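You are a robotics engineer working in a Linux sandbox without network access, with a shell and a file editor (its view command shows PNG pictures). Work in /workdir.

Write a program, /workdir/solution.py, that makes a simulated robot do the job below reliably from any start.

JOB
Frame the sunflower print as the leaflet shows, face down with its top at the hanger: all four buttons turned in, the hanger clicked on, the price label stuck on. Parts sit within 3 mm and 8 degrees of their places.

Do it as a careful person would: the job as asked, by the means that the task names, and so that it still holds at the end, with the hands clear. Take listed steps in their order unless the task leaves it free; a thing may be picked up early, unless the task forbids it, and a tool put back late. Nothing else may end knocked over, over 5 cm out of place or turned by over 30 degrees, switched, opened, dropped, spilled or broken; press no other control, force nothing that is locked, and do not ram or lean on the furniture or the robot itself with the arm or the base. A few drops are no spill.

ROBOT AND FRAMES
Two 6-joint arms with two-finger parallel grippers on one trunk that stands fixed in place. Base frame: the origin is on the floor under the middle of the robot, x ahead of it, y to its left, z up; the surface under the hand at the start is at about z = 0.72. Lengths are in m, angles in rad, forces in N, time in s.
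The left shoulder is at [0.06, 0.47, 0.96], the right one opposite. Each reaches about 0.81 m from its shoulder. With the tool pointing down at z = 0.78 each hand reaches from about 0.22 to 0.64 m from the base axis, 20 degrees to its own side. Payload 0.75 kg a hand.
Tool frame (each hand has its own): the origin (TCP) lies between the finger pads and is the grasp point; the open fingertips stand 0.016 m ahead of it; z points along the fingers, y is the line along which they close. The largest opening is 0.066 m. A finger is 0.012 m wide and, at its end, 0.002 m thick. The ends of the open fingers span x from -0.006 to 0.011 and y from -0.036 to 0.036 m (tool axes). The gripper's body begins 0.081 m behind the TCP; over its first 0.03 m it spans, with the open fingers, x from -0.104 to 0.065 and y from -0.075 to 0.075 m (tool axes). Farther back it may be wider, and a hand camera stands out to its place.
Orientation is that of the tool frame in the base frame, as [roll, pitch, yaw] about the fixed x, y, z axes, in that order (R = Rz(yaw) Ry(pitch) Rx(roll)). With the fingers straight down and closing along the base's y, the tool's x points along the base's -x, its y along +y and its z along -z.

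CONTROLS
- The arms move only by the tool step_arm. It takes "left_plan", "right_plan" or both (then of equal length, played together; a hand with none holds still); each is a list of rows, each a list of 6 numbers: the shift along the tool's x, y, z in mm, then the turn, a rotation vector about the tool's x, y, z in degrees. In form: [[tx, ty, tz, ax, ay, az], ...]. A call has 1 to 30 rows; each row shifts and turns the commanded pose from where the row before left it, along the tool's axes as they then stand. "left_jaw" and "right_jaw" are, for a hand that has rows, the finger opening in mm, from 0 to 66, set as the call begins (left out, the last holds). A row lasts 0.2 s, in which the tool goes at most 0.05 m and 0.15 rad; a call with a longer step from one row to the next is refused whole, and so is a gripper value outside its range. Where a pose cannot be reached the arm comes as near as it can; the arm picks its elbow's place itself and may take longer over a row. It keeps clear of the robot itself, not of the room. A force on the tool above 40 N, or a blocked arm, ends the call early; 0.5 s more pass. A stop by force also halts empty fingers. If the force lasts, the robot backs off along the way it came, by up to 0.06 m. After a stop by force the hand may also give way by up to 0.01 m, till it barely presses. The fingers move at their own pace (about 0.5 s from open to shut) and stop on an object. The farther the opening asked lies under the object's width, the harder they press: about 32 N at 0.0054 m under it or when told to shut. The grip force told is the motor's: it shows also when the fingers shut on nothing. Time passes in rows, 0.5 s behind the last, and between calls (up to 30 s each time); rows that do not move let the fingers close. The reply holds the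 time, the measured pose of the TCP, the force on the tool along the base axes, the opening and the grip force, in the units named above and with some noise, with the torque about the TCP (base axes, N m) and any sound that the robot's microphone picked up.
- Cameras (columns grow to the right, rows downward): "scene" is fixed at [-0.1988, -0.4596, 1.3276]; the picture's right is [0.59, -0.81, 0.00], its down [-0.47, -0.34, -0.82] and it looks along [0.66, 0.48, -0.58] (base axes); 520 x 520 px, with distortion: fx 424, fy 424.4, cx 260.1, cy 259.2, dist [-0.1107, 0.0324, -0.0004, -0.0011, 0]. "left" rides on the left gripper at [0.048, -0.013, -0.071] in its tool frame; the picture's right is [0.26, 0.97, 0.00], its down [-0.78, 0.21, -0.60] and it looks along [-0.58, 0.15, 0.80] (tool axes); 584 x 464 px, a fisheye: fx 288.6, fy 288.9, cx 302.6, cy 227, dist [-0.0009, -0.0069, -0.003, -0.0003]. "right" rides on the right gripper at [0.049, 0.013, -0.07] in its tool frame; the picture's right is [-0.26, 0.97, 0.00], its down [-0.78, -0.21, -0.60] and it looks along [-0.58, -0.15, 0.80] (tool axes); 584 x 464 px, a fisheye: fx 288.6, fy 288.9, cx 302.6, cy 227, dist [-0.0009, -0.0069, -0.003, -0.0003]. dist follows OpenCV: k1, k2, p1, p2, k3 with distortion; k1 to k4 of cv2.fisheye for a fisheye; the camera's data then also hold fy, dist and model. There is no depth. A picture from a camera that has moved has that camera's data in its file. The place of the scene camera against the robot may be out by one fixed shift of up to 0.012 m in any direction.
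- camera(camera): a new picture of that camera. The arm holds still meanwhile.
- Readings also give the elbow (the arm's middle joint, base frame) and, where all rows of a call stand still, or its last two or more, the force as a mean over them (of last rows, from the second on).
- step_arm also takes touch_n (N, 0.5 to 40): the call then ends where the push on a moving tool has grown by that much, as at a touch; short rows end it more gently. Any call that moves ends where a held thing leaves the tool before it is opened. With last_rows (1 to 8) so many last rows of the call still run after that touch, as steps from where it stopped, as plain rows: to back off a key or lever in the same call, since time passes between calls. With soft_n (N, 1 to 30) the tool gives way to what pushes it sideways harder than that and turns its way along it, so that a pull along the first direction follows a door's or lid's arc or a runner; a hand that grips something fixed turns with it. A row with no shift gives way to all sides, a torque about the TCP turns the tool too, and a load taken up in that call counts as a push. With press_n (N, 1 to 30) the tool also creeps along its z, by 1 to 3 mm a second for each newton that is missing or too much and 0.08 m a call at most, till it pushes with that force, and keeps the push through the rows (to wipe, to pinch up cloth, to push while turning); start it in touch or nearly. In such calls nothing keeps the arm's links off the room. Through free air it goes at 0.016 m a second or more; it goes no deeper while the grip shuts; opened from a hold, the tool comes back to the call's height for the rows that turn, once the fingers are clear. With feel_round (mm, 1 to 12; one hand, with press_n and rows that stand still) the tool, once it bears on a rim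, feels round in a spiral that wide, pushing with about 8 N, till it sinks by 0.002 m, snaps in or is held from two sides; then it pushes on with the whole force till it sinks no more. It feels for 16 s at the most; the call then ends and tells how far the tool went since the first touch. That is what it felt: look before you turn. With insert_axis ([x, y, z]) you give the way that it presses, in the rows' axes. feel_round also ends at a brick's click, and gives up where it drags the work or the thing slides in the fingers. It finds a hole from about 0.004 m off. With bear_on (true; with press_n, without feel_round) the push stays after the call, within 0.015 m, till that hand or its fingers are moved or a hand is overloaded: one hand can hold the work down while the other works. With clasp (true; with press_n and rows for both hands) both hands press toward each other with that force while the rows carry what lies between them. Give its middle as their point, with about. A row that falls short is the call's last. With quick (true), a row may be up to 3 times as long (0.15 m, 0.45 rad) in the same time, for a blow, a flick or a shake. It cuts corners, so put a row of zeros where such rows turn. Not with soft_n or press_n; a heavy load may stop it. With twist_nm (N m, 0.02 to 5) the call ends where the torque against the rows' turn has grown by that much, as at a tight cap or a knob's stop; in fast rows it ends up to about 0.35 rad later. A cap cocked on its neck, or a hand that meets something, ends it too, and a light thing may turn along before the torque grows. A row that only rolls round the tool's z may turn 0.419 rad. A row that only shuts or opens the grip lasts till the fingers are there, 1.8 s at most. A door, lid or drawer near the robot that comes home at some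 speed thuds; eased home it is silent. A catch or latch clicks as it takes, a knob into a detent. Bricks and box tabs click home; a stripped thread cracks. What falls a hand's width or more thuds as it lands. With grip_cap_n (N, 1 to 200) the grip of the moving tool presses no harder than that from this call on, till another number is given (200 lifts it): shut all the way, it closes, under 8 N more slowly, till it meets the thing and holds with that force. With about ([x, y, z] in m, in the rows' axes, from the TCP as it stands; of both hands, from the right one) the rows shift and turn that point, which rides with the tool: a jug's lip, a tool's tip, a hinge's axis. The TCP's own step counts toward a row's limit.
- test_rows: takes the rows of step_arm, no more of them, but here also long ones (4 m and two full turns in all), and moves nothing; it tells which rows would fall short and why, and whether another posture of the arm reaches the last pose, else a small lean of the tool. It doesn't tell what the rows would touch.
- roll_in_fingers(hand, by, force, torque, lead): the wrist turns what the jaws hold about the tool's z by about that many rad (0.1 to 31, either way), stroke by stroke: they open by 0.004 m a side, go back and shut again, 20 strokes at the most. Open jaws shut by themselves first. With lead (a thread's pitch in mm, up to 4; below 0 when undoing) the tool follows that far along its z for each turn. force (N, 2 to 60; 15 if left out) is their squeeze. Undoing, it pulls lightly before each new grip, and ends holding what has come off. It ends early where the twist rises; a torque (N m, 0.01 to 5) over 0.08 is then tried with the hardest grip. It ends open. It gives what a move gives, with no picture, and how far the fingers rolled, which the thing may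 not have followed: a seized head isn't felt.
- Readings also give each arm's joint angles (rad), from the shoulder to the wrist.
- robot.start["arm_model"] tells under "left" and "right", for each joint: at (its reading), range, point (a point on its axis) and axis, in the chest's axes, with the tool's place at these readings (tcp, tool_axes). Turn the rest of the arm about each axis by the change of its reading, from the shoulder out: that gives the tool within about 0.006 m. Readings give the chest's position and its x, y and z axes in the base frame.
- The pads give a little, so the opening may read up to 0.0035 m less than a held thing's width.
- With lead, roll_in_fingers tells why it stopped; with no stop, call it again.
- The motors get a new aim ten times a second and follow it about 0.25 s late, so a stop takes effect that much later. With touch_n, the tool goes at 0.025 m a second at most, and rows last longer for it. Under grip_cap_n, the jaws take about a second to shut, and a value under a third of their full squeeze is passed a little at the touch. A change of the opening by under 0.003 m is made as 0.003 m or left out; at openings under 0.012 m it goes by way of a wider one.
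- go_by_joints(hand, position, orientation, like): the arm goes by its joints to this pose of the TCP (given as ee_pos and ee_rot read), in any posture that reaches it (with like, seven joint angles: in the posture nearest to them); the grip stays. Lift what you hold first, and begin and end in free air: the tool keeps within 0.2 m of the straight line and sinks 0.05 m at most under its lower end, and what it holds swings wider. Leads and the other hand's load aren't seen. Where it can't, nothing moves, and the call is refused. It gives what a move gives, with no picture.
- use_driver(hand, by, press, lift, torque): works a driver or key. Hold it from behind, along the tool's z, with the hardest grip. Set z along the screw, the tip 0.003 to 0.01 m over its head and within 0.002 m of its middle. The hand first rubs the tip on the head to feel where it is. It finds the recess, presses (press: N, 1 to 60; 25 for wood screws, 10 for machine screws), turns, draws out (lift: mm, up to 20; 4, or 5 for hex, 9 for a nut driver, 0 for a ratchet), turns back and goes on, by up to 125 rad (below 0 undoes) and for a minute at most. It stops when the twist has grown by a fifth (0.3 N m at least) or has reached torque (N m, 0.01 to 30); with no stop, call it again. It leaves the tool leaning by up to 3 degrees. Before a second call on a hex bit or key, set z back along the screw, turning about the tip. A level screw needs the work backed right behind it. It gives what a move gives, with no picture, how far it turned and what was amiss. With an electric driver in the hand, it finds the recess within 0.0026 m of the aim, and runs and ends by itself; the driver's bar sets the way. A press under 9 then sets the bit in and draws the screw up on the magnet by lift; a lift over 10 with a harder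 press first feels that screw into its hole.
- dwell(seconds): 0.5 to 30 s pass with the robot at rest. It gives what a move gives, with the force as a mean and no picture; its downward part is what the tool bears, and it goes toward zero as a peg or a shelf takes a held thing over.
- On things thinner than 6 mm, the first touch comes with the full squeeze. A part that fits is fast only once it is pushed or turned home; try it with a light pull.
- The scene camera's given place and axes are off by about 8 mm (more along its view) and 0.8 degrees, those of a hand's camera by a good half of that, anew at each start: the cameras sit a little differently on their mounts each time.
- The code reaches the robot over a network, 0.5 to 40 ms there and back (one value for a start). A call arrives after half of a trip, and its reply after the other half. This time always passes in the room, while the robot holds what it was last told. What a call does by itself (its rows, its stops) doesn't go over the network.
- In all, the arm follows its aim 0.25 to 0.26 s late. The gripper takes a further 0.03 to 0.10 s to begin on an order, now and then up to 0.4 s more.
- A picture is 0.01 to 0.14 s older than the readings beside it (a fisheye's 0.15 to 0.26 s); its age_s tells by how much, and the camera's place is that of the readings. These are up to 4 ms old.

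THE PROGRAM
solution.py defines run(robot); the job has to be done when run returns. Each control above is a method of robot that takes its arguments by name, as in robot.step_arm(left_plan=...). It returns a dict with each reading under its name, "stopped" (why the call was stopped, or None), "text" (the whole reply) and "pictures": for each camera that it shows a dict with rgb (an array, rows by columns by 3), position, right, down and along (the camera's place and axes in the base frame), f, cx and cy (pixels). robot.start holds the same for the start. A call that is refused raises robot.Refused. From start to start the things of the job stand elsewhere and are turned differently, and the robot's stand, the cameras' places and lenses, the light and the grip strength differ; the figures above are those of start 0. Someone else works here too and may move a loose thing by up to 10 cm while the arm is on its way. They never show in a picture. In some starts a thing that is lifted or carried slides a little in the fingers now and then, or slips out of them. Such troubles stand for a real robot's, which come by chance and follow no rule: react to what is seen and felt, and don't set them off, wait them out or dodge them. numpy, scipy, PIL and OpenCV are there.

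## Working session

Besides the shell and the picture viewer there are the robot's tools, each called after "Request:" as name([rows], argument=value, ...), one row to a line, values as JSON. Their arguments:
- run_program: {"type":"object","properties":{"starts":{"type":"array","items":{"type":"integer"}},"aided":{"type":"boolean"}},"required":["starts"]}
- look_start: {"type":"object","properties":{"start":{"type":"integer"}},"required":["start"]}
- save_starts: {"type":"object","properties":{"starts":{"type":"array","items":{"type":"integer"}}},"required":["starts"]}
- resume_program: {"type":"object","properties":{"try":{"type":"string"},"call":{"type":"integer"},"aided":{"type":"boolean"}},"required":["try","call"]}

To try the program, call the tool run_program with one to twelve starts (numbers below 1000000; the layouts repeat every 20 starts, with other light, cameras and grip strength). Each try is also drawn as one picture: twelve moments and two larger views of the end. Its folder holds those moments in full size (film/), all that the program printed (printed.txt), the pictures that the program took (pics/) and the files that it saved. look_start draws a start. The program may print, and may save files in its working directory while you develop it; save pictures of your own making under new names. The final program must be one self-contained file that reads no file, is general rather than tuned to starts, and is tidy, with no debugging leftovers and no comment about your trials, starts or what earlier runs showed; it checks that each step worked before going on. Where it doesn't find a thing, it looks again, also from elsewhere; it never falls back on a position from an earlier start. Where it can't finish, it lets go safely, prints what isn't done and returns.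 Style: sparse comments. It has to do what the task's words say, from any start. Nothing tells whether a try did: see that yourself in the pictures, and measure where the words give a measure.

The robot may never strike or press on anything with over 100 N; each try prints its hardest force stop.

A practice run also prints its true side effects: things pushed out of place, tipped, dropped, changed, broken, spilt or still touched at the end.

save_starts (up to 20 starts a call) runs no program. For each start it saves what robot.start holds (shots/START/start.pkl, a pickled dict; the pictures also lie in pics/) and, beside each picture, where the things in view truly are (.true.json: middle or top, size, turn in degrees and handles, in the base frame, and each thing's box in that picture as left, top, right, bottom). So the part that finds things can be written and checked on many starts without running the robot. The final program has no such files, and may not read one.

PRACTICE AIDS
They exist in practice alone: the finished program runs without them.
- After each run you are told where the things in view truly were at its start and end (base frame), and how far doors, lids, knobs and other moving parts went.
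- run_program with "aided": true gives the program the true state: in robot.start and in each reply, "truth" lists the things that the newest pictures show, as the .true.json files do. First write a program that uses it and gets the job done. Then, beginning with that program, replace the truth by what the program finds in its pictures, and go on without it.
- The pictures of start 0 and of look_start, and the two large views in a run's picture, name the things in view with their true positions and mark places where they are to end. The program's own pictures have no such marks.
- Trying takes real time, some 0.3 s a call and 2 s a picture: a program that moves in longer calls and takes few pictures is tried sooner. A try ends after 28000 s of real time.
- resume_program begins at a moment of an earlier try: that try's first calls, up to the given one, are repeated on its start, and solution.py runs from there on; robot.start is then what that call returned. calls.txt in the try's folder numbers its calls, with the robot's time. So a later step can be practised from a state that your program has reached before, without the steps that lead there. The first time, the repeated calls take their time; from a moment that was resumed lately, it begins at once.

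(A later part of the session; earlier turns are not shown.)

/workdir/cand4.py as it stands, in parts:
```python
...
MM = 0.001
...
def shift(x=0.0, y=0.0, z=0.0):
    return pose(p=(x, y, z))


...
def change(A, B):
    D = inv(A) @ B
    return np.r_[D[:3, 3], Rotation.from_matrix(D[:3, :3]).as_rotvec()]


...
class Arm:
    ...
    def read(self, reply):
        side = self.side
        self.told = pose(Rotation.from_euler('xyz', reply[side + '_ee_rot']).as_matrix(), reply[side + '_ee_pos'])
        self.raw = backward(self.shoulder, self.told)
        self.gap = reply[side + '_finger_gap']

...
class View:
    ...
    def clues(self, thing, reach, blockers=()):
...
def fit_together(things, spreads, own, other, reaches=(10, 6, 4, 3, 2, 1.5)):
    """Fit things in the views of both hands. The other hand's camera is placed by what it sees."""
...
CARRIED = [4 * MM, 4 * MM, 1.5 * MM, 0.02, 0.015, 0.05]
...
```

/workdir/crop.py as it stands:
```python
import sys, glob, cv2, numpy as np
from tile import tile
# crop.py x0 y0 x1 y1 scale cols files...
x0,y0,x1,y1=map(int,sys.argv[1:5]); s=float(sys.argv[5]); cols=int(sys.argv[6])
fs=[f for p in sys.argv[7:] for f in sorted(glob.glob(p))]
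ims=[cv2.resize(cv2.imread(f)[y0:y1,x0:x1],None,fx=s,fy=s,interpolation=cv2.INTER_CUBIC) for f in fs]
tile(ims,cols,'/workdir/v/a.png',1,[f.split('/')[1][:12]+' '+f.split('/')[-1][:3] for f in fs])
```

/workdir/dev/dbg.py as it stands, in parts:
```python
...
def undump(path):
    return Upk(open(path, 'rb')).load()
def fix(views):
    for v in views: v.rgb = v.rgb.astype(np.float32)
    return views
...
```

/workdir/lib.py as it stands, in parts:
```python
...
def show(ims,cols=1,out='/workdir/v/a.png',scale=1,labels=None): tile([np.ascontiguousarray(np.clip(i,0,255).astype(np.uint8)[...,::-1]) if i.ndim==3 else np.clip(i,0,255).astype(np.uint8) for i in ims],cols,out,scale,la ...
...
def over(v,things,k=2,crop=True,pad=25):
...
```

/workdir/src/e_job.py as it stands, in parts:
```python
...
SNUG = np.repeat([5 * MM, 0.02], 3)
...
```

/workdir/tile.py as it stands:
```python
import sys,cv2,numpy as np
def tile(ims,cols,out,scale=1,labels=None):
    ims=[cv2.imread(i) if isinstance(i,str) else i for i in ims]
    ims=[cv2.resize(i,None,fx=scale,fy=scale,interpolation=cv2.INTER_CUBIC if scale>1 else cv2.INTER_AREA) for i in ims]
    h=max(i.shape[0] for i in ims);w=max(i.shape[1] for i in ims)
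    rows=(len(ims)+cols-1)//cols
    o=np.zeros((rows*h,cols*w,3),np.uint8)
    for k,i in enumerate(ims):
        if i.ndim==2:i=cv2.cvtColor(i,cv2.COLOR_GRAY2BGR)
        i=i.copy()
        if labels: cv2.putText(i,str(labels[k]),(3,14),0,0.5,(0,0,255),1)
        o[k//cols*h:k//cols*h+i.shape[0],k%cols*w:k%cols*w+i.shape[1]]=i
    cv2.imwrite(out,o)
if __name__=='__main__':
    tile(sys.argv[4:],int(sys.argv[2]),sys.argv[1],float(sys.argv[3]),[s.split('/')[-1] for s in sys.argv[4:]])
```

```bash
cd /workdir && grep -n "find backing" runs/122_start275/notes.txt; awk '/find backing/{p=1} p' runs/122_start275/notes.txt | grep -v "settle\|dumped\|option" | cut -c1-200 | head -50; echo; awk '/find backing/{p=1} p' runs/122_start274/notes.txt | grep -v "settle\|dumped\|option" | cut -c1-200 | head -28
```

```text
172:[172 445s] find backing board [np.float64(0.98), np.float64(0.98)] [ 0.681  -0.1675  0.8026] -58.113
[172 445s] find backing board [np.float64(0.98), np.float64(0.98)] [ 0.681  -0.1675  0.8026] -58.113
[172 445s]   truth backing board {'centre': [0.68, -0.171, 0.802], 'yaw': -59.0, 'tilt': 90, 'foot_top_z': [0.726, 0.878]}
[172 445s] best frame 1.004
[172 445s] best frame 1.004
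[172 445s] best frame 1.006
[172 445s] best frame 1.010
[172 445s] best frame 1.010
[172 445s] best frame 0.999
[172 445s] best backing board 59.950
[178 459s]   moved backing board [0.68, -0.171, 0.802] -59.0 -> [0.661, -0.182, 0.807] -59.0 tilt 75
[183 464s] gap 2.200 [ 0.1168 -1.1543 -2.6891  3.9304  2.3077  0.485 ]
[184 469s]   moved backing board [0.659, -0.184, 0.807] -59.0 -> [0.592, -0.224, 0.803] -58.0 tilt 87
[185 472s]   moved backing board [0.592, -0.224, 0.803] -58.0 -> [0.586, -0.227, 0.848] -58.0 tilt 87
[185 472s]   holder [0.593, -0.222, 0.731] -58.000 0
[186 479s]   moved backing board [0.586, -0.227, 0.848] -58.0 -> [0.555, -0.12, 0.861] -87.0 tilt 53
[187 483s]   moved backing board [0.555, -0.12, 0.861] -87.0 -> [0.435, 0.0, 0.808] -92.0 tilt 30
[190 489s] watch [0.98 0.78] [ -0.4 -17.4   0.6   0.3  -3.6   5. ] at [-2.2 28.1 80.4] frame [417.9  -1.9 719.6] -90.687
[190 489s]   true in frame backing board [-3.3 14.9 88. ] -1.000 30 [0.768, 0.848] [0.42, -0.003, 0.728] -91.000
[191 494s]   moved backing board [0.435, 0.0, 0.808] -92.0 -> [0.412, -0.001, 0.792] -91.0 tilt 31
[195 496s] watch [0.94 0.5 ] [-0.9 -0.   0.  -0.1 -0.4 -0.5] at [-1.7  4.8 64.7] frame [418.5  -1.5 718.9] -90.627
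[195 496s]   true in frame backing board [-2.9 -8.1 72. ] 0.000 31 [0.746, 0.837] [0.42, -0.003, 0.728] -91.000
[199 501s] watch [0.93 0.54] [ 0.1 -7.3  0.   0.  -0.3  2.8] at [-0.  10.8 53. ] frame [418.8  -1.6 718.8] -90.659
[199 501s]   true in frame backing board [-1.9 -8.  64. ] 0.000 31 [0.739, 0.829] [0.42, -0.003, 0.728] -91.000
[202 507s] watch [0.91 0.39] [ 0.8 -0.   0.   0.2 -0.1 10. ] at [-3.4 14.3 48.7] frame [418.3  -2.1 718.2] -90.632
[202 507s]   true in frame backing board [-3.9 -5.1 59. ] 0.000 30 [0.739, 0.818] [0.42, -0.003, 0.728] -91.000
[202 507s] TROUBLE bring_sheet the backing board is not seen in the hand 
[205 514s]   moved backing board [0.415, 0.001, 0.779] -91.0 -> [0.416, 0.001, 0.808] -91.0 tilt 30
[207 527s]   moved backing board [0.416, 0.001, 0.809] -91.0 -> [0.377, -0.349, 0.926] -164.0 tilt 78
[208 529s]   moved backing board [0.377, -0.349, 0.926] -164.0 -> [0.293, -0.381, 0.927] 180.0 tilt 90
[211 541s] frame 0.885 [0.92, 0.92, 0.92] [419.161   -2.3059 720.876 ] -90.700
[216 562s]   moved backing board [0.293, -0.381, 0.927] 180.0 -> [0.447, -0.081, 0.85] -105.0 tilt 38
[217 565s]   moved backing board [0.447, -0.081, 0.85] -105.0 -> [0.415, -0.003, 0.82] -91.0 tilt 30
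[220 571s] watch [0.98 0.62] [  0.4 -17.1   0.2  -5.2  -0.8   0.1] at [ 0.6 28.3 80.3] frame [418.2  -1.7 719.5] -90.728
[220 571s]   true in frame backing board [  0.1  -6.  100. ] 0.000 30 [0.78, 0.86] [0.42, -0.003, 0.728] -91.000
[221 576s]   moved backing board [0.414, -0.003, 0.82] -91.0 -> [0.391, 0.001, 0.804] -91.0 tilt 31
[223 576s] watch [0.97 0.37] [-1.6 -0.   0.  -0.1 -0.3 -4.2] at [-0.8  5.1 64.6] frame [418.7  -0.2 718.5] -90.461
[223 576s]   true in frame backing board [ -3.5 -29.1  84. ] 0.000 31 [0.759, 0.849] [0.42, -0.003, 0.728] -91.000
[223 576s] TROUBLE bring_sheet the backing board is not seen in the hand 
[226 583s]   moved backing board [0.391, 0.001, 0.804] -91.0 -> [0.392, 0.001, 0.834] -91.0 tilt 30
[228 596s]   moved backing board [0.392, 0.001, 0.834] -91.0 -> [0.35, -0.328, 0.936] -159.0 tilt 79
[229 598s]   moved backing board [0.35, -0.328, 0.936] -159.0 -> [0.293, -0.381, 0.928] 180.0 tilt 89
[232 610s] frame 0.880 [0.94, 0.94, 0.94] [418.6375  -1.9364 720.4361] -90.767
[237 632s]   moved backing board [0.292, -0.381, 0.927] 180.0 -> [0.442, -0.095, 0.87] -103.0 tilt 37
[238 634s]   moved backing board [0.442, -0.095, 0.87] -103.0 -> [0.398, -0.003, 0.827] -91.0 tilt 30
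[241 640s] watch [0.94 0.51] [ -0.2 -20.2   0.1  -3.3  -0.7   2.6] at [ 0.4 29.2 77.5] frame [418.5  -1.6 719. ] -90.760
[241 640s]   true in frame backing board [ -0.6 -22.  107. ] 0.000 30 [0.788, 0.867] [0.42, -0.003, 0.728] -91.000
[242 646s]   moved backing board [0.398, -0.002, 0.827] -91.0 -> [0.374, 0.002, 0.813] -91.0 tilt 30
[244 646s] watch [0.97 0.27] [-0.8 -0.   0.  -0.  -0.2 -1. ] at [-1.4  5.2 64.5] frame [419.2  -1.4 718.5] -90.751
[244 646s]   true in frame backing board [ -4.2 -46.1  93. ] 0.000 30 [0.769, 0.857] [0.42, -0.003, 0.728] -91.000
[244 646s] TROUBLE bring_sheet the backing board is not seen in the hand 

[181 492s] find backing board [np.float64(0.98), np.float64(0.97)] [ 0.719  -0.2604  0.8044] -104.389
[181 492s]   truth backing board {'centre': [0.716, -0.259, 0.802], 'yaw': -103.0, 'tilt': 90, 'foot_top_z': [0.726, 0.878]}
[181 492s] best frame 1.004
[181 492s] best frame 1.004
[181 492s] best frame 1.010
[181 492s] best frame 0.999
[181 492s] best backing board 56.572
[185 506s]   moved backing board [0.716, -0.259, 0.802] -103.0 -> [0.693, -0.253, 0.807] -103.0 tilt 74
[187 508s] gap 2.000 [ 0.1022  0.4164  0.2236 -3.9738 -1.3222  1.3773]
[188 512s]   moved backing board [0.688, -0.252, 0.808] -104.0 -> [0.629, -0.237, 0.805] -104.0 tilt 87
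[189 515s]   moved backing board [0.629, -0.237, 0.805] -104.0 -> [0.625, -0.237, 0.852] -104.0 tilt 88
[189 515s]   holder [0.631, -0.238, 0.731] -104.000 0
[190 522s]   moved backing board [0.625, -0.237, 0.852] -104.0 -> [0.62, -0.231, 0.959] 55.0 tilt 133
[191 529s]   moved backing board [0.62, -0.231, 0.959] 55.0 -> [0.548, -0.099, 0.901] 165.0 tilt 94
[192 534s]   moved backing board [0.548, -0.099, 0.901] 165.0 -> [0.417, -0.008, 0.804] -87.0 tilt 30
[195 540s] watch [0.99 0.98] [  1.5   1.4   0.8  -4.8 -17.7   0.2] at [ 2.4 12.2 85.8] frame [410.1  -6.2 721. ] -86.653
[195 540s]   true in frame backing board [ 2.8 11.8 85. ] -1.000 30 [0.765, 0.845] [0.406, -0.005, 0.728] -86.000
[196 544s]   moved backing board [0.418, -0.007, 0.805] -87.0 -> [0.411, -0.006, 0.781] -86.0 tilt 31
[205 551s] watch [0.98 0.86] [ 0.6  0.8  0.1 -0.8 -0.2  0.8] at [-0.6  4.3 65.5] frame [410.2  -5.8 719.8] -86.761
[205 551s]   true in frame backing board [ 0.3  4.  63. ] 0.000 31 [0.737, 0.829] [0.406, -0.005, 0.728] -86.000
[213 560s] watch [0.96 0.84] [ 0.2 -1.5  0.   0.3 -0.3 -4.7] at [-1.2  6.2 56.1] frame [410.3  -6.7 719.5] -86.566
[213 560s]   true in frame backing board [-0.6  6.1 55. ] 0.000 29 [0.732, 0.818] [0.406, -0.005, 0.728] -86.000
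[216 566s] watch [0.93 0.75] [-0.4 -1.2  0.   0.3 -0.5 -4.6] at [-1.9 10.8 49.8] frame [415.3  -2.3 719.7] -86.042
[216 566s]   true in frame backing board [-1.4  9.1 50. ] 0.000 29 [0.732, 0.808] [0.411, -0.001, 0.728] -86.000
[216 566s] entered [[-53.1, 76.1, -0.6], [48.9, 75.9, -1.3]]
[216 566s] best frame 1.000
[217 569s]   moved backing board [0.42, 0.001, 0.77] -86.0 -> [0.415, 0.0, 0.759] -86.0 tilt 20
[219 578s]   moved backing board [0.419, -0.003, 0.76] -91.0 -> [0.416, -0.001, 0.733] -88.0 tilt 0
```

```bash
cd /workdir && P=runs/121_start274/pics; python crop.py 0 0 584 464 0.85 4 $P/266_left.png $P/271_right.png $P/272_left.png $P/283_right.png $P/284_left.png $P/294_right.png $P/295_left.png $P/297_right.png $P/298_left.png $P/313_right.png $P/314_left.png $P/328_right.png; ls $P/*.png | xargs -n1 basename | sed 's/.png//' | sed -n 46,62p | tr '\n' ' '
```

```text
186_right 196_left 197_right 201_left 202_right 204_left 205_right 213_left 214_right 223_left 224_right 228_right 244_right 245_left 249_right 250_left 253_right 
```

View /workdir/v/a.png

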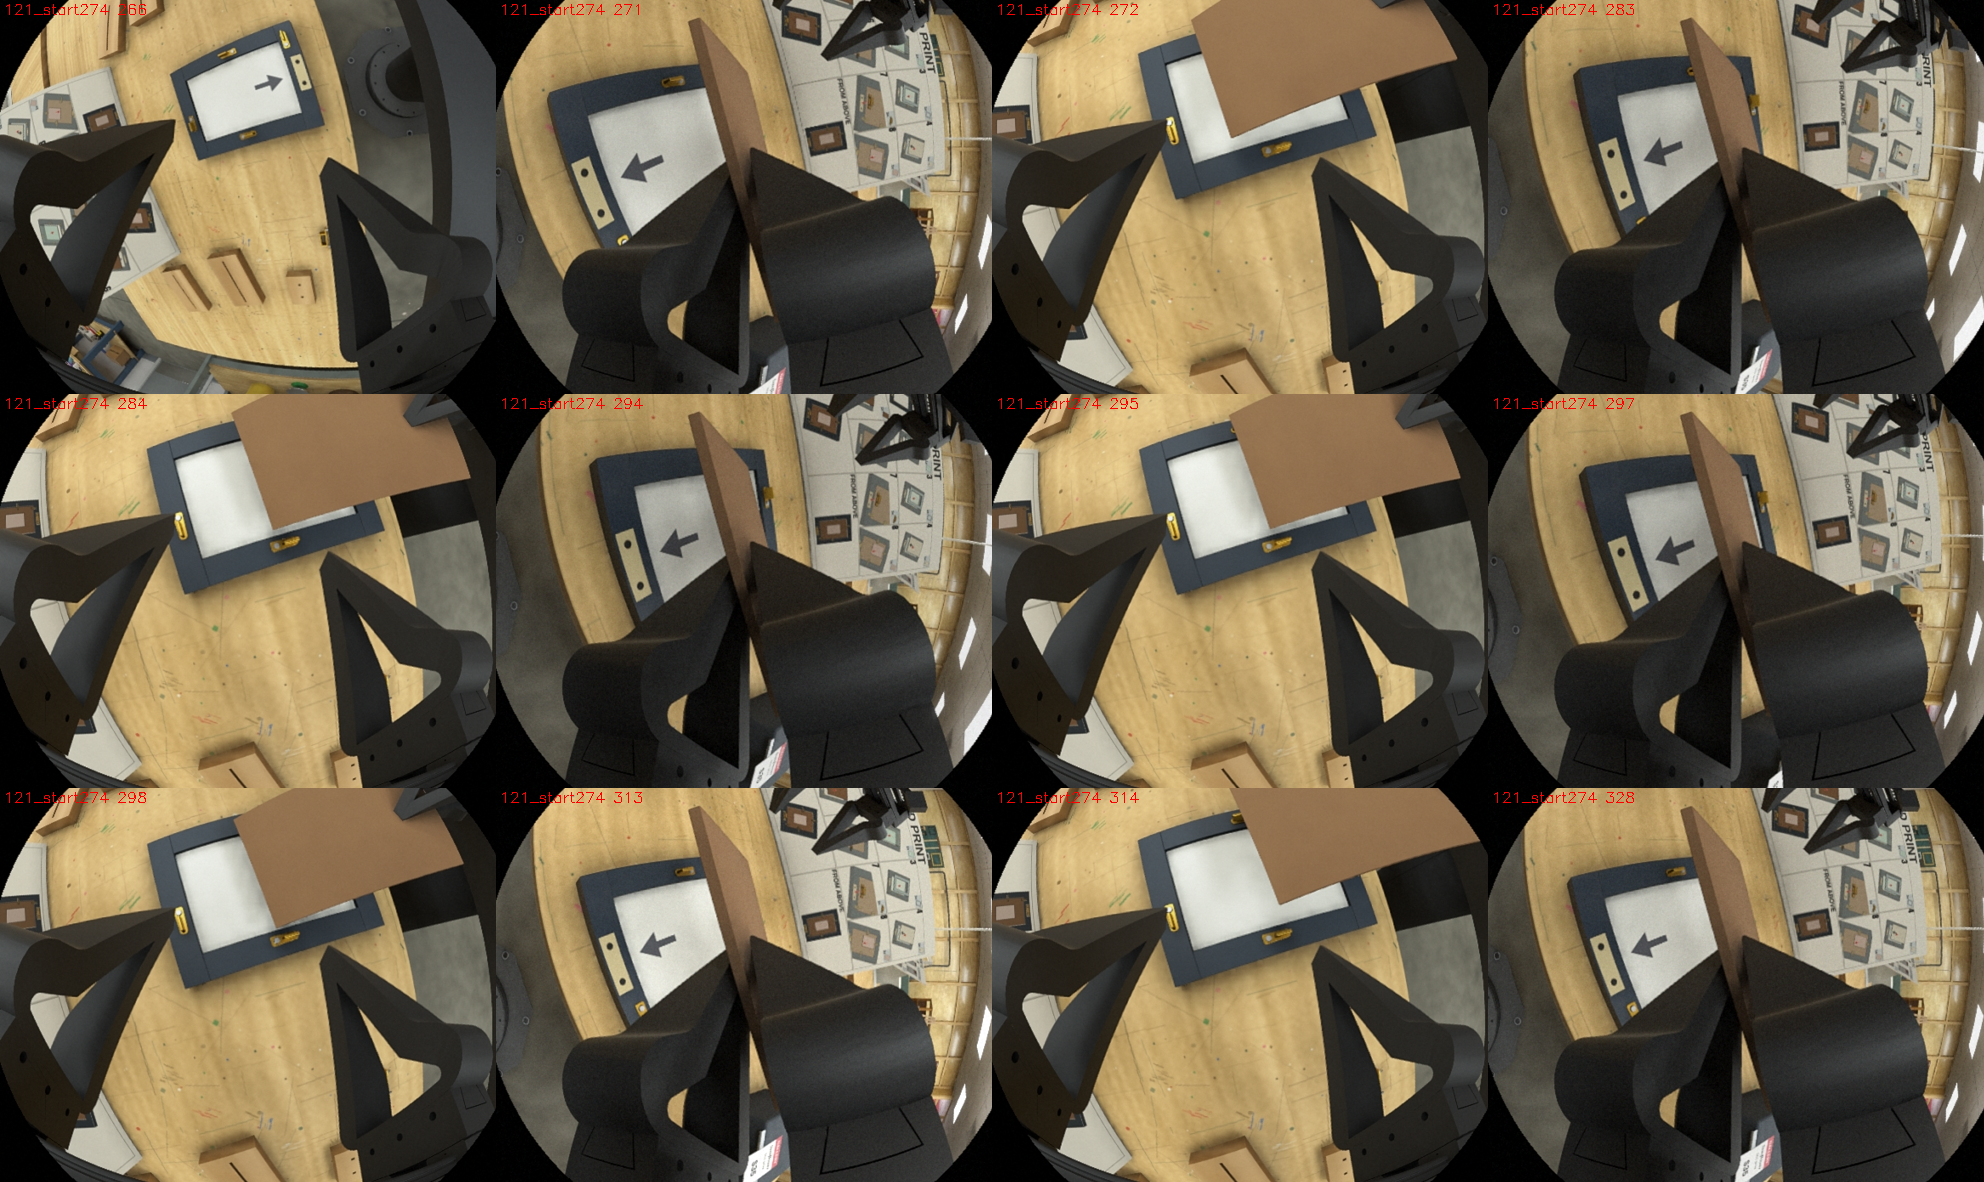

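```bash
cd /workdir && sed -n '/^def evidence/,$p;' src/c_vision.py | head -5; sed -n 1,269p src/c_vision.py
```

```text
# ---------------------------------------------------------------- seeing

WOOD = np.array([225.0, 188.0, 120.0])
SIGHT = unit((-0.24, 0.0, 1.0))
FINGER_LINES = MM * np.array([[(8.9, 0.01, 16.2), (-1.1, -0.21, 15.75)], [(-0.77, -0.35, 17.7), (-23.0, 5.83, -43.3)],
                              [(16.64, 20.18, -26.3), (7.74, 1.19, 17.7)]])


def camera_pose(picture):
    u, _, v = np.linalg.svd(np.c_[picture['right'], picture['down'], picture['along']])
    return pose(u @ v, picture['position'])


def sample(image, uv):
    flat_uv = uv.reshape(-1, uv.shape[-2], 2).astype(np.float32)
    out = cv2.remap(image, flat_uv, None, cv2.INTER_LINEAR, borderMode=cv2.BORDER_REPLICATE)
    return out.reshape(uv.shape[:-1] + image.shape[2:])


def ramp(value, low, high):
    return np.clip((value - low) / (high - low), 0, 1)


def strung(a, b, step=3 * MM, trim=0.04):
    """Points along an edge, and its direction at each."""
    s = np.linspace(trim, 1 - trim, max(int(length(b - a) / step), 3))[:, None]
    return a + s * (b - a), np.tile(unit(b - a), (len(s), 1))


def shadowed(P, eye, solids):
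    """Which points are hidden from the eye by upright blocks."""
    low, high = (np.array([part[k, k, k] for part in solids]) for k in (0, 1))
    ray = np.where(np.abs(eye - P) < 1e-9, 1e-9, eye - P)[:, None]
    a, b = (low + 2e-4 - P[:, None]) / ray, (high - 2e-4 - P[:, None]) / ray
    enter, leave = np.minimum(a, b).max(2), np.maximum(a, b).min(2)
    return ((leave > np.maximum(enter, 0)) & (enter < 1)).any(1)


class View:
    """A picture from a hand's fisheye camera, with its colours set by those of the table."""

    def __init__(self, arm, picture):
        self.arm = arm
        self.focal = np.array([picture['f'], picture.get('fy', picture['f'])])
        self.centre = np.array([picture['cx'], picture['cy']])
        self.bend = np.r_[picture['dist'][3::-1], 1.0]
        self.raw = backward(arm.shoulder, camera_pose(picture) @ inv(arm.lens))
        self.gap = arm.gap
        self.rival = arm.other.solids()
        self.rgb = np.asarray(picture['rgb'], np.float32)
        self.place()
        self.balance()

    def balance(self):
        """The colour cast is learnt from the camera's first pictures; the brightness is set anew for each."""
        arm, smooth = self.arm, cv2.GaussianBlur(self.rgb, (0, 0), 2)[self.free] + 1
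        r, g, b = np.log(smooth / np.median(arm.casts or [WOOD], axis=0)).T
        slack, burnt = 1 if arm.casts else 2.2, smooth[:, 0] > 248
        wood = (np.abs(b - g) < 0.16 * slack) & ((np.abs(r - g) < 0.07 * slack) | burnt) & (smooth[:, 1] > 110)
        if (wood & ~burnt).sum() > 15000 and len(arm.casts) < 7:
            colour = np.median(smooth[wood & ~burnt], axis=0)
            arm.casts.append(colour / colour[1])
        if wood.sum() > 4000:
            arm.level = np.median(smooth[wood, 1])
        cast = np.median(arm.casts or [WOOD], axis=0)
        self.rgb *= np.float32(WOOD / cast * cast[1] / arm.level)

    def place(self):
        arm = self.arm
        q = self.raw + arm.offset
        self.pose = forward(arm.shoulder, q) @ arm.mount
        rows, columns = self.rgb.shape[:2]
        mask = np.zeros((rows, columns), np.uint8)
        cv2.circle(mask, (columns // 2, rows // 2), columns // 2, 1, -1)
        mask[:4] = mask[-4:] = mask[:, :4] = mask[:, -4:] = 0
        own = [apply(arm.at(q), part) for part in hand_solids(self.gap)[:6]]
        for part in own + self.rival:
            P = apply(inv(self.pose), skin(part, 0.01))
            P = P[P[:, 2] > 0.2 * length(P)]
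            if len(P) > 3:
                cv2.fillConvexPoly(mask, cv2.convexHull(self.pixels(P).round().astype(np.int32)), 0)
        self.free = cv2.erode(mask, np.ones((5, 5), np.uint8)) > 0

    def colours(self):
        """Brightness relative to the table, and the logarithms of red and blue over green."""
        r, g, b = np.moveaxis(cv2.GaussianBlur(self.rgb, (0, 0), 1) + 4, -1, 0)
        return g / WOOD[1], np.log(r / g), np.log(b / g)

    def pixels(self, P):
        side = np.hypot(P[..., 0], P[..., 1]) + 1e-12
        angle = np.arctan2(side, P[..., 2])
        radius = angle * np.polyval(self.bend, np.minimum(angle ** 2, 2.5))
        return P[..., :2] * (radius / side)[..., None] * self.focal + self.centre

    def project(self, P):
        return self.pixels(apply(inv(self.pose), P))

    def sees(self, uv):
        return sample(self.free.astype(np.float32), uv) > 0.99

    def crossings(self, image, P, D, sign, reach):
        """Find the edges near the camera-frame points P, running along D, that brighten to the side given by sign."""
        uv = self.pixels(P)
        along = unit(self.pixels(P + D * MM) - uv)
        across = along[:, ::-1] * (1, -1)
        s = np.arange(-reach - 1.5, reach + 1.6, 0.5)
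        line = uv[:, None] + s[:, None] * across[:, None]
        profile = sum(sample(image, line + k * along[:, None]) for k in (-1.2, 0, 1.2)) / 3
        rise = (profile[:, 4:] - profile[:, :-4]) * sign[:, None]
        peak = (rise[:, 1:-1] >= rise[:, :-2]) & (rise[:, 1:-1] > rise[:, 2:])
        worth = peak * np.sqrt(np.maximum(rise[:, 1:-1], 0)) * (1 - 0.4 * (s[3:-3] / reach) ** 2)
        row, k = np.arange(len(uv)), worth.argmax(1)
        a, b, c = rise[row, k], rise[row, k + 1], rise[row, k + 2]
        at = s[k + 3] + 0.25 * np.clip((a - c) / np.minimum(a - 2 * b + c, -1e-6), -1, 1)
        return uv, across, at, b * (worth[row, k] > 0)

    def equations(self, image, T, P, D, sign, reach, faint):
        """Normal equations for a step of the camera-frame pose T toward the edges seen, and the share that fits."""
        C = apply(T, P)
        uv, across, at, rise = self.crossings(image, C, D @ T[:3, :3].T, sign, reach)
        slope = np.stack([((self.pixels(C + 1e-5 * e) - uv) * across).sum(1) for e in T[:3, :3].T], 1) / 1e-5
        J = np.c_[slope, np.cross(P, slope)]
        weight = ramp(rise, faint, 4 * faint) / (1 + (at / max(reach / 4, 0.5)) ** 2)
        return J.T @ (J * weight[:, None]), J.T @ (at * weight), (rise > faint) & (np.abs(at) < 1)

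    def clues(self, thing, reach, blockers=()):
        T = inv(self.pose) @ thing.pose
        eye = inv(T)[:3, 3]
        P, D, sign = thing.edges(eye)
        if not len(P):
            return np.zeros((6, 6)), np.zeros(6), np.zeros(0, bool)
        keep = ~shadowed(P, eye, thing.solids) & self.sees(self.pixels(apply(T, P)))
        for other in blockers:
            if other is not thing:
                B = inv(other.pose) @ thing.pose
                keep &= ~shadowed(apply(B, P), apply(B, eye), other.solids)
        if keep.sum() < 6:
            return np.zeros((6, 6)), np.zeros(6), np.zeros(0, bool)
        image = self.rgb @ np.float32(thing.shade(eye))
        return self.equations(image, T, P[keep], D[keep], sign[keep], reach, thing.faint)


def fit(thing, views, spread, reaches=(6, 4, 3, 2, 2), blockers=()):
    """Move the thing's pose onto its edges in the views. Returns the share of them that are seen where they belong."""
    start, prior = thing.pose, np.diag(np.asarray(spread, float) ** -2)
    for reach in np.repeat(reaches, 2):
        A, b, hits = zip(*(view.clues(thing, reach, blockers) for view in views))
        thing.firmness = sum(A) + prior
        thing.pose = nudge(thing.pose, np.linalg.solve(thing.firmness, sum(b) - prior @ change(start, thing.pose)))
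    hits = np.concatenate(hits)
    return hits.sum() / max(len(hits), thing.least)


def likeliest(fits):
    """Of fits that begin with their shares, the best; the first, which is the expected one, wins a near tie."""
    return max(fits, key=lambda option: np.sum(option[0]) + 0.05 * (option is fits[0]))


def fit_together(things, spreads, own, other, reaches=(10, 6, 4, 3, 2, 1.5)):
    """Fit things in the views of both hands. The other hand's camera is placed by what it sees."""
    n, origin = len(things), things[0].pose
    starts, eye, drift = [thing.pose for thing in things], other.pose, np.zeros(6)
    prior = np.diag(np.concatenate([*spreads, np.repeat([3 * MM, 0.01], 3)]) ** -2)
    for reach in np.repeat(reaches, 2):
        A, hits = prior.copy(), [[] for _ in things]
        b = -prior @ np.concatenate([change(T, thing.pose) for T, thing in zip(starts, things)] + [drift])
        for (k, thing), view in itertools.product(enumerate(things), (own, other)):
            J = np.eye(6, 6 * n + 6, 6 * k)
            J[:, -6:] = adjoint(inv(thing.pose) @ origin) * (view is other)
            firmness, pull, hit = view.clues(thing, reach, things)
            A, b = A + J.T @ firmness @ J, b + J.T @ pull
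            hits[k].extend(hit)
        steps = np.linalg.solve(A, b).reshape(-1, 6)
        for thing, step in zip(things, steps):
            thing.pose = nudge(thing.pose, step)
        drift += steps[-1]
        other.pose = origin @ inv(nudge(origin, drift)) @ eye
    return [sum(hit) / max(len(hit), thing.least) for hit, thing in zip(hits, things)]


def search(thing, views, centre, radius, yaws, grid=3 * MM, seen=0.25):
    """Best place on the table for the thing's pattern of coloured marks, and how well it scores from 0 to 1."""
    P, weight = thing.marks()
    border = int(length(P[:, :2]).max() / grid) + 2
    nx, ny = (2 * int(r / grid) + 1 for r in np.broadcast_to(radius, 2))
    xs, ys = (c + grid * (np.arange(n + 2 * border) - border - n // 2) for c, n in zip(centre, (nx, ny)))
    tints = [np.dstack([thing.tint(view.colours()) * view.free, view.free]).astype(np.float32) for view in views]
    layers = {}
    for z in set(P[:, 2]):
        plane = np.stack(np.broadcast_arrays(xs[:, None], ys, TABLE + z), -1)
        layers[z] = sum(sample(tint, view.project(plane)) for tint, view in zip(tints, views))
    best = (-1.0, None)
    for yaw in yaws:
        cells = np.rint(apply(turn(Z * yaw), P)[:, :2] / grid).astype(int) + border
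        sums = np.zeros((2, nx, ny, 2), np.float32)
        for (i, j), z, w in zip(cells, P[:, 2], weight):
            sums[int(w < 0)] += abs(w) * layers[z][i:i + nx, j:j + ny]
        enough = seen * len(views) * np.array([weight[weight > 0].sum(), -weight[weight < 0].sum()])
        share = sums[..., 0] / np.maximum(sums[..., 1], enough[:, None, None])
        score = cv2.GaussianBlur(share[0] - share[1], (3, 3), 0)
        i, j = np.unravel_index(score.argmax(), score.shape)
        if score[i, j] > best[0]:
            best = (score[i, j], flat(xs[i + border], ys[j + border], yaw))
    return best


def finger_mount(arm, views):
    """Where the camera sits relative to the fingers, from their outline in the mean of several pictures."""
    view = views[-1]
    image = 16 * np.sqrt(np.mean([v.rgb.mean(2) for v in views], axis=0))
    lines = [strung(*((line + Y * view.gap / 2) * (1, s, 1)), step=1.5 * MM) + (-s,)
             for s in (1, -1) for line in FINGER_LINES]
    P, D = (np.concatenate([line[k] for line in lines]) for k in (0, 1))
    sign = np.concatenate([[line[2]] * len(line[0]) for line in lines])
    start = inv(shift(-2 * MM, 0, 2 * MM) @ arm.lens)
    steps = MM * np.array(list(itertools.product(np.arange(-18, 19, 1.5), range(-15, 16), np.arange(-21, 22, 1.5))))
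    C = apply(start, P[::3] + steps[:, None])
    uv = view.pixels(C)
    across = unit(view.pixels(C + D[::3] @ start[:3, :3].T * MM) - uv)[..., ::-1] * (1, -1) * sign[::3, None]
    smooth = cv2.GaussianBlur(image, (0, 0), 1.5)
    contrast = np.sqrt(np.maximum(sample(smooth, uv + 2.5 * across) - sample(smooth, uv - 2.5 * across), 0))
    T = start @ shift(*steps[contrast.mean(1).argmax()])
    prior = np.diag(np.repeat([5 * MM, 0.1 * DEG], 3) ** -2)
    for reach in (6, 6, 4, 3, 2, 2):
        A, b, hits = view.equations(image, T, P, D, sign, reach, 6)
        T = nudge(T, np.linalg.solve(A + prior, b - prior @ change(start, T)))
    note('fingers', hits.mean(), change(arm.lens, inv(T)) / MM)
    if hits.mean() < 0.6:
        raise Trouble('the %s camera does not make out its fingers' % arm.side)
    return inv(T)


def calibrate(arms, sightings, frame):
    """Set the joint offsets, camera mounts and the frame's place that best explain the sightings of the frame.
    Returns the largest error left, in standard deviations."""
    spread = np.r_[np.tile(np.repeat([0.02, 5 * MM], 6), 2), 0.1, 0.1, 0.3]
    slack = np.diag(np.repeat([0.4 * MM, 1.5 * MM], 3) ** 2)
    roots = [np.linalg.cholesky(np.linalg.inv(slack + np.linalg.inv(firmness))).T for *_, firmness in sightings]

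    def unpack(x):
        return ({arm: (x[12 * k:12 * k + 6], nudge(arm.lens, x[12 * k + 6:12 * k + 12])) for k, arm in enumerate(arms)},
                flat(*frame.centre[:2] + x[24:26], yaw_of(frame.pose) + x[26]))

    def errors(x):
        model, place = unpack(x)
        out = [root @ change(seen, inv(forward(arm.shoulder, raw + model[arm][0]) @ model[arm][1]) @ place)
               for root, (arm, raw, seen, _) in zip(roots, sightings)]
        for arm in arms:
            if arm.outline is not None:
                out.append(change(np.eye(4), model[arm][1] @ inv(arm.outline)) / np.repeat([1 * MM, 6 * MM], 3))
        return np.array(out)

    x = np.zeros(len(spread))
    for k in range(6):
        e = errors(x)
        J = np.stack([(errors(x + 1e-6 * d) - e) / 1e-6 for d in np.eye(len(x))], -1)
        weight = 1 / np.sqrt(1 + (length(e)[:, None] / 5) ** 2 * (k > 1))
        J, e = (J * weight[..., None]).reshape(-1, len(x)), (e * weight).ravel()
        x -= np.linalg.solve(J.T @ J + np.diag(spread ** -2), J.T @ e + x * spread ** -2)
    worst = length(errors(x)).max()
    note('calibrated', length(errors(x)).round(1))
    model, frame.pose = unpack(x)
    for arm in arms:
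        arm.offset, arm.mount = model[arm]
        if arm.outline is not None:
            arm.fingers = arm.mount @ inv(arm.outline)
    return worst
```

```bash
cd /workdir && cat t74.py | head -50; cat kept.py | head -30; diff <(sed -n '/^def watch/,/^def enter/p' cand3.py) <(sed -n '/^def watch/,/^def enter/p' cand4.py)
```

```text
exec(open('/workdir/lib.py').read())
import json, time
job=undump('/workdir/runs/116_start260/hanger_taken.pkl')[0]
D='/workdir/runs/115_start260/pics/'
def pic(n):
    j=json.load(open(D+n+'.json')); j['rgb']=cv2.imread(D+n+'.png')[...,::-1]; return j
def put(arm,n,gap):
    p=pic(n); arm.told=camera_pose(p)@inv(arm.lens); arm.raw=backward(arm.shoulder,arm.told); arm.gap=gap; arm.look=lambda: View(arm,p)
trl=lambda *a:None
L,R=job.arms
put(L,'412_left',0.021); check_frame(job,L)
_lik=likeliest
def likeliest(fits):
    print('   ', [(np.round(f[0],2).tolist(), (f[1][:2,3]/MM).round(1).tolist()) for f in (fits[0],*fits[12:])]); return _lik(fits)
for a in (415,426,439,451,458,470,483):
    put(L,'%d_left'%a,0.021); put(R,'%d_right'%(a+1),0.066)
    t=time.process_time()
    try: watch(job,L,GRIPPED,TIPPED,0.7); L.load=(job.hanger,centred(L.load[1]))
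    except Trouble as e: print(e)
    print(a,'cpu %.1f'%(time.process_time()-t))
show([over(v,th,1.2,crop=False) for v,th,_ in KEPT[5:7]+KEPT[9:11]],2)
from lib import *
import sys
# kept.py run cols scale [indices] [-n no overlay]
a=[x for x in sys.argv[1:] if x[0]!='-' or x[1].isdigit()]
run=last(None if a[0]=='l' else a[0]) if len(a[0])<3 or a[0][0]!='0' else glob.glob('/workdir/runs/%s*'%a[0])[0]
K=undump(run+'/kept.pkl'); print(run,len(K))
idx=[int(x) for x in a[3:]] or range(len(K)); k=float(a[2]); ims=[]
for i in idx:
    v,things,n=K[i]; fix([v])
    things=[t for t in things if hasattr(t,'edges')] if '-n' not in sys.argv else []
    ims.append(over(v,things,k,crop='-c' in sys.argv and bool(things)))
show(ims,int(a[1]),labels=list(idx))
6c6,8
<     guesses = [(before, slip) for slip in (np.eye(4), *slips)] + [(seek_frame(frame, own, 0.11, 20)[1], np.eye(4))]
---
>     guesses = [(before, slip) for slip in (np.eye(4), *slips)]
>     thing.pose = arm.pose @ grip
>     guesses += [(found, np.eye(4)) for found in seek_frame(frame, [own, other], 0.11, 20, [thing])[1]]
11c13
<     if shares[0] < 0.55:
---
>     if shares[0] < 0.65:
```

```bash
cd /workdir && cat > t81.py <<'E'
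exec(open('/workdir/lib.py').read())
K=undump('/workdir/runs/122_start275/kept.pkl')
idx=[i for i,(v,th,n) in enumerate(K) if len(th)==2 and th[1].name=='backing board']
print(idx)
own,th,_=K[idx[0]]; other=K[idx[1]][0]; fix([own,other]); frame,sheet=th
a=[over(own,th,1.6,crop=False),over(other,th,1.6,crop=False)]
g=[]
for v in (own,other):
    im=v.rgb@np.float32(sheet.contrast); g.append(cv2.cvtColor(cv2.resize(np.clip((im+110)*2,0,255).astype(np.uint8),None,fx=1.6,fy=1.6),cv2.COLOR_GRAY2RGB))
show([i[:500] for i in a+g],2)
P0,F0,E0=sheet.pose,frame.pose,other.pose
for y in (0,5,10,14,17,20,24):
    sheet.pose=P0@shift(y=y*MM); frame.pose=F0; other.pose=E0
    s=fit_together([frame,sheet],[SNUG,CARRIED],own,other)
    print(y,np.round(s,2),(change(P0,sheet.pose)/MM).round(1),[ (int(h.sum()),len(h)) for h in (v.clues(sheet,1.5,[frame,sheet])[2] for v in (own,other))])
E
python t81.py
```

```text
[39, 40, 41, 42, 43, 44, 45, 46, 48, 49, 50, 51, 53, 54, 55, 56, 58, 59, 60, 61]
0 [0.98 0.77] [ 0.2 -0.5  0.3 -1.9  1.5  0.5] [(0, 0), (85, 110)]
5 [0.98 0.78] [ 0.2  0.1  0.1  1.8 -0.2 -0.2] [(0, 0), (86, 110)]
10 [0.98 0.66] [-0.  15.4  0.1 -4.4 -1.4  2. ] [(0, 0), (69, 105)]
14 [0.98 0.66] [ 0.  15.6  0.1 -3.1 -1.8  1.6] [(0, 0), (69, 105)]
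17 [0.98 0.66] [ 0.1 15.8  0.1 -1.8 -2.   1.2] [(0, 0), (69, 105)]
20 [0.98 0.66] [ 0.1 15.9  0.1 -0.7 -2.2  0.9] [(0, 0), (69, 105)]
24 [0.98 0.66] [ 0.1 16.3 -0.   1.5 -2.1  0.7] [(0, 0), (69, 105)]
```

View /workdir/v/a.png

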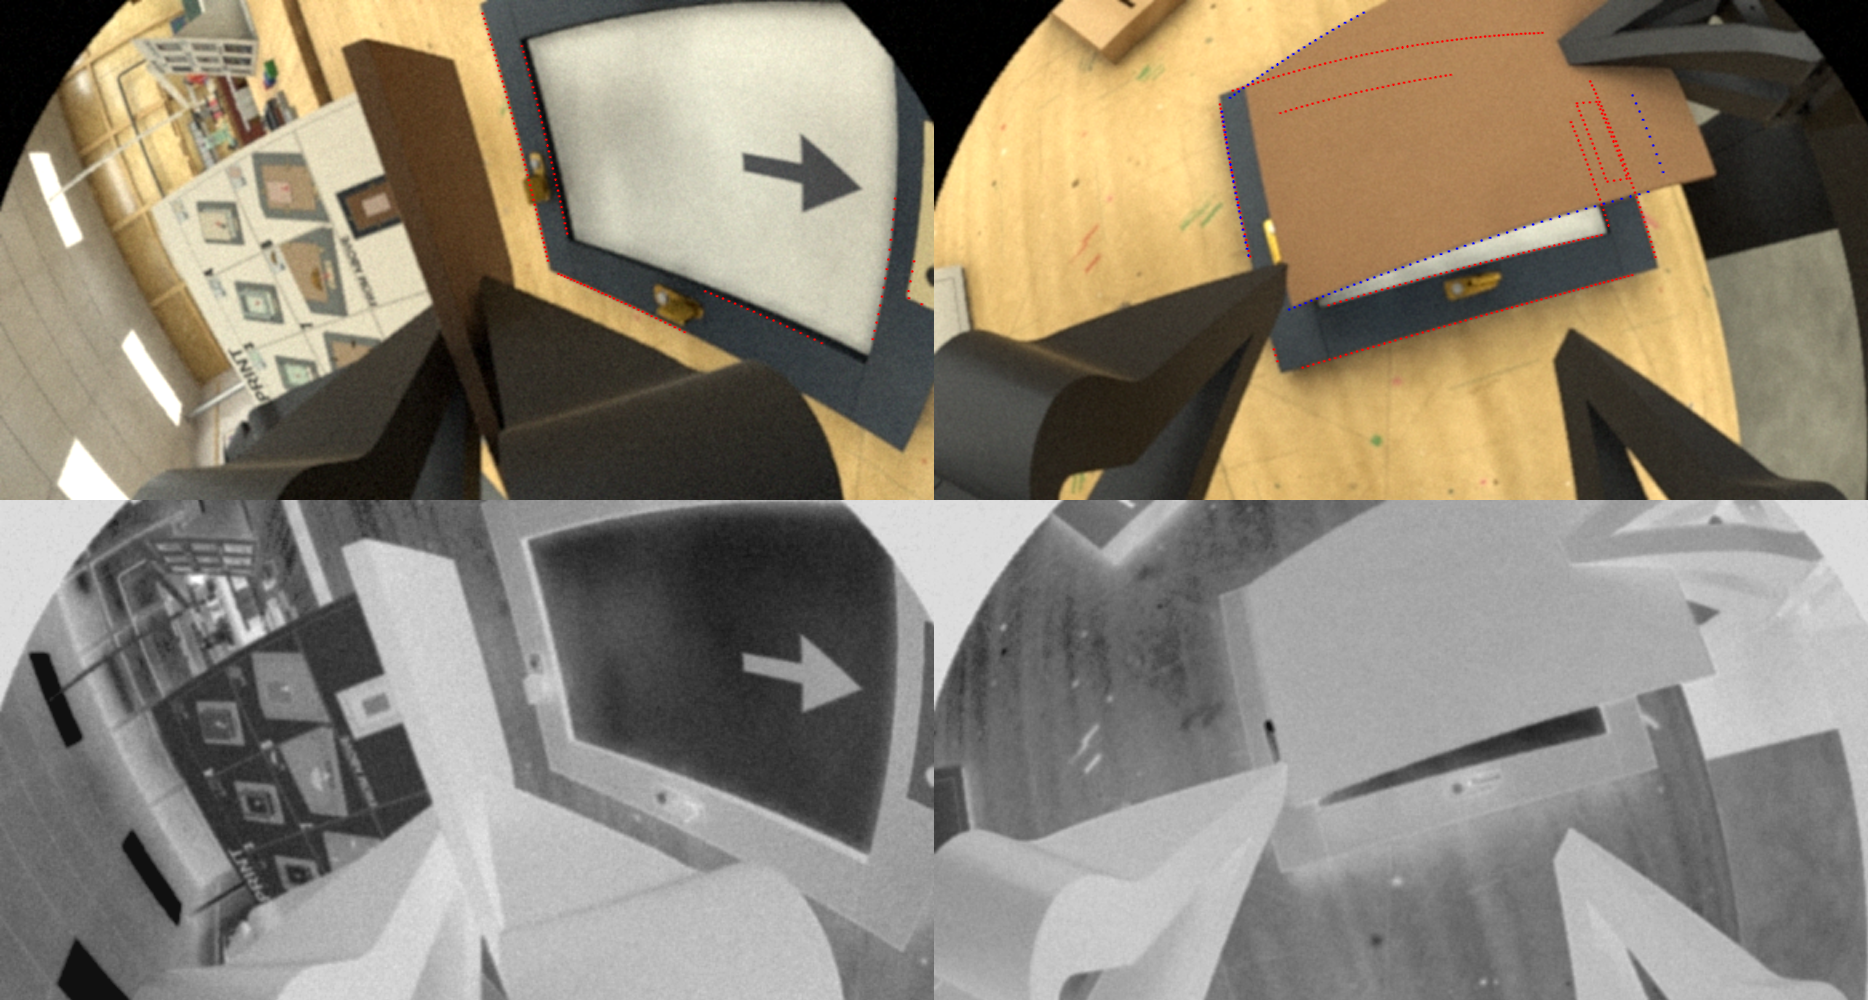

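```bash
cd /workdir && P=runs/121_start275/pics; ls $P/*.png | xargs -n1 basename | sed 's/.png//' | sed -n 52,60p | tr '\n' ' '; python crop.py 60 0 584 330 0.9 4 $P/249_left.png $P/253_left.png $P/262_left.png $P/265_left.png $P/273_right.png $P/274_left.png $P/293_right.png $P/294_left.png $P/314_right.png $P/315_left.png $P/410_right.png $P/411_left.png; cp v/a.png v/b.png; P=runs/121_start278/pics; python crop.py 0 0 584 464 0.8 4 $P/271_right.png $P/272_left.png $P/276_left.png $P/284_left.png $P/291_left.png $P/299_left.png $P/307_left.png $P/322_left.png; sed -n 268,292p runs/121_start278/calls.txt | cut -c1-120
```

```text
196_right 206_left 207_right 212_right 222_right 227_right 248_right 249_left 252_right 268 663.1 s step_arm
269 666.6 s step_arm
270 666.6 s camera
271 667.9 s step_arm
272 669.9 s step_arm
273 676.5 s step_arm
274 680.0 s step_arm
275 686.6 s step_arm
276 687.7 s step_arm
277 687.8 s camera
278 689.1 s step_arm
279 691.0 s step_arm
280 697.7 s step_arm
281 698.6 s step_arm
```

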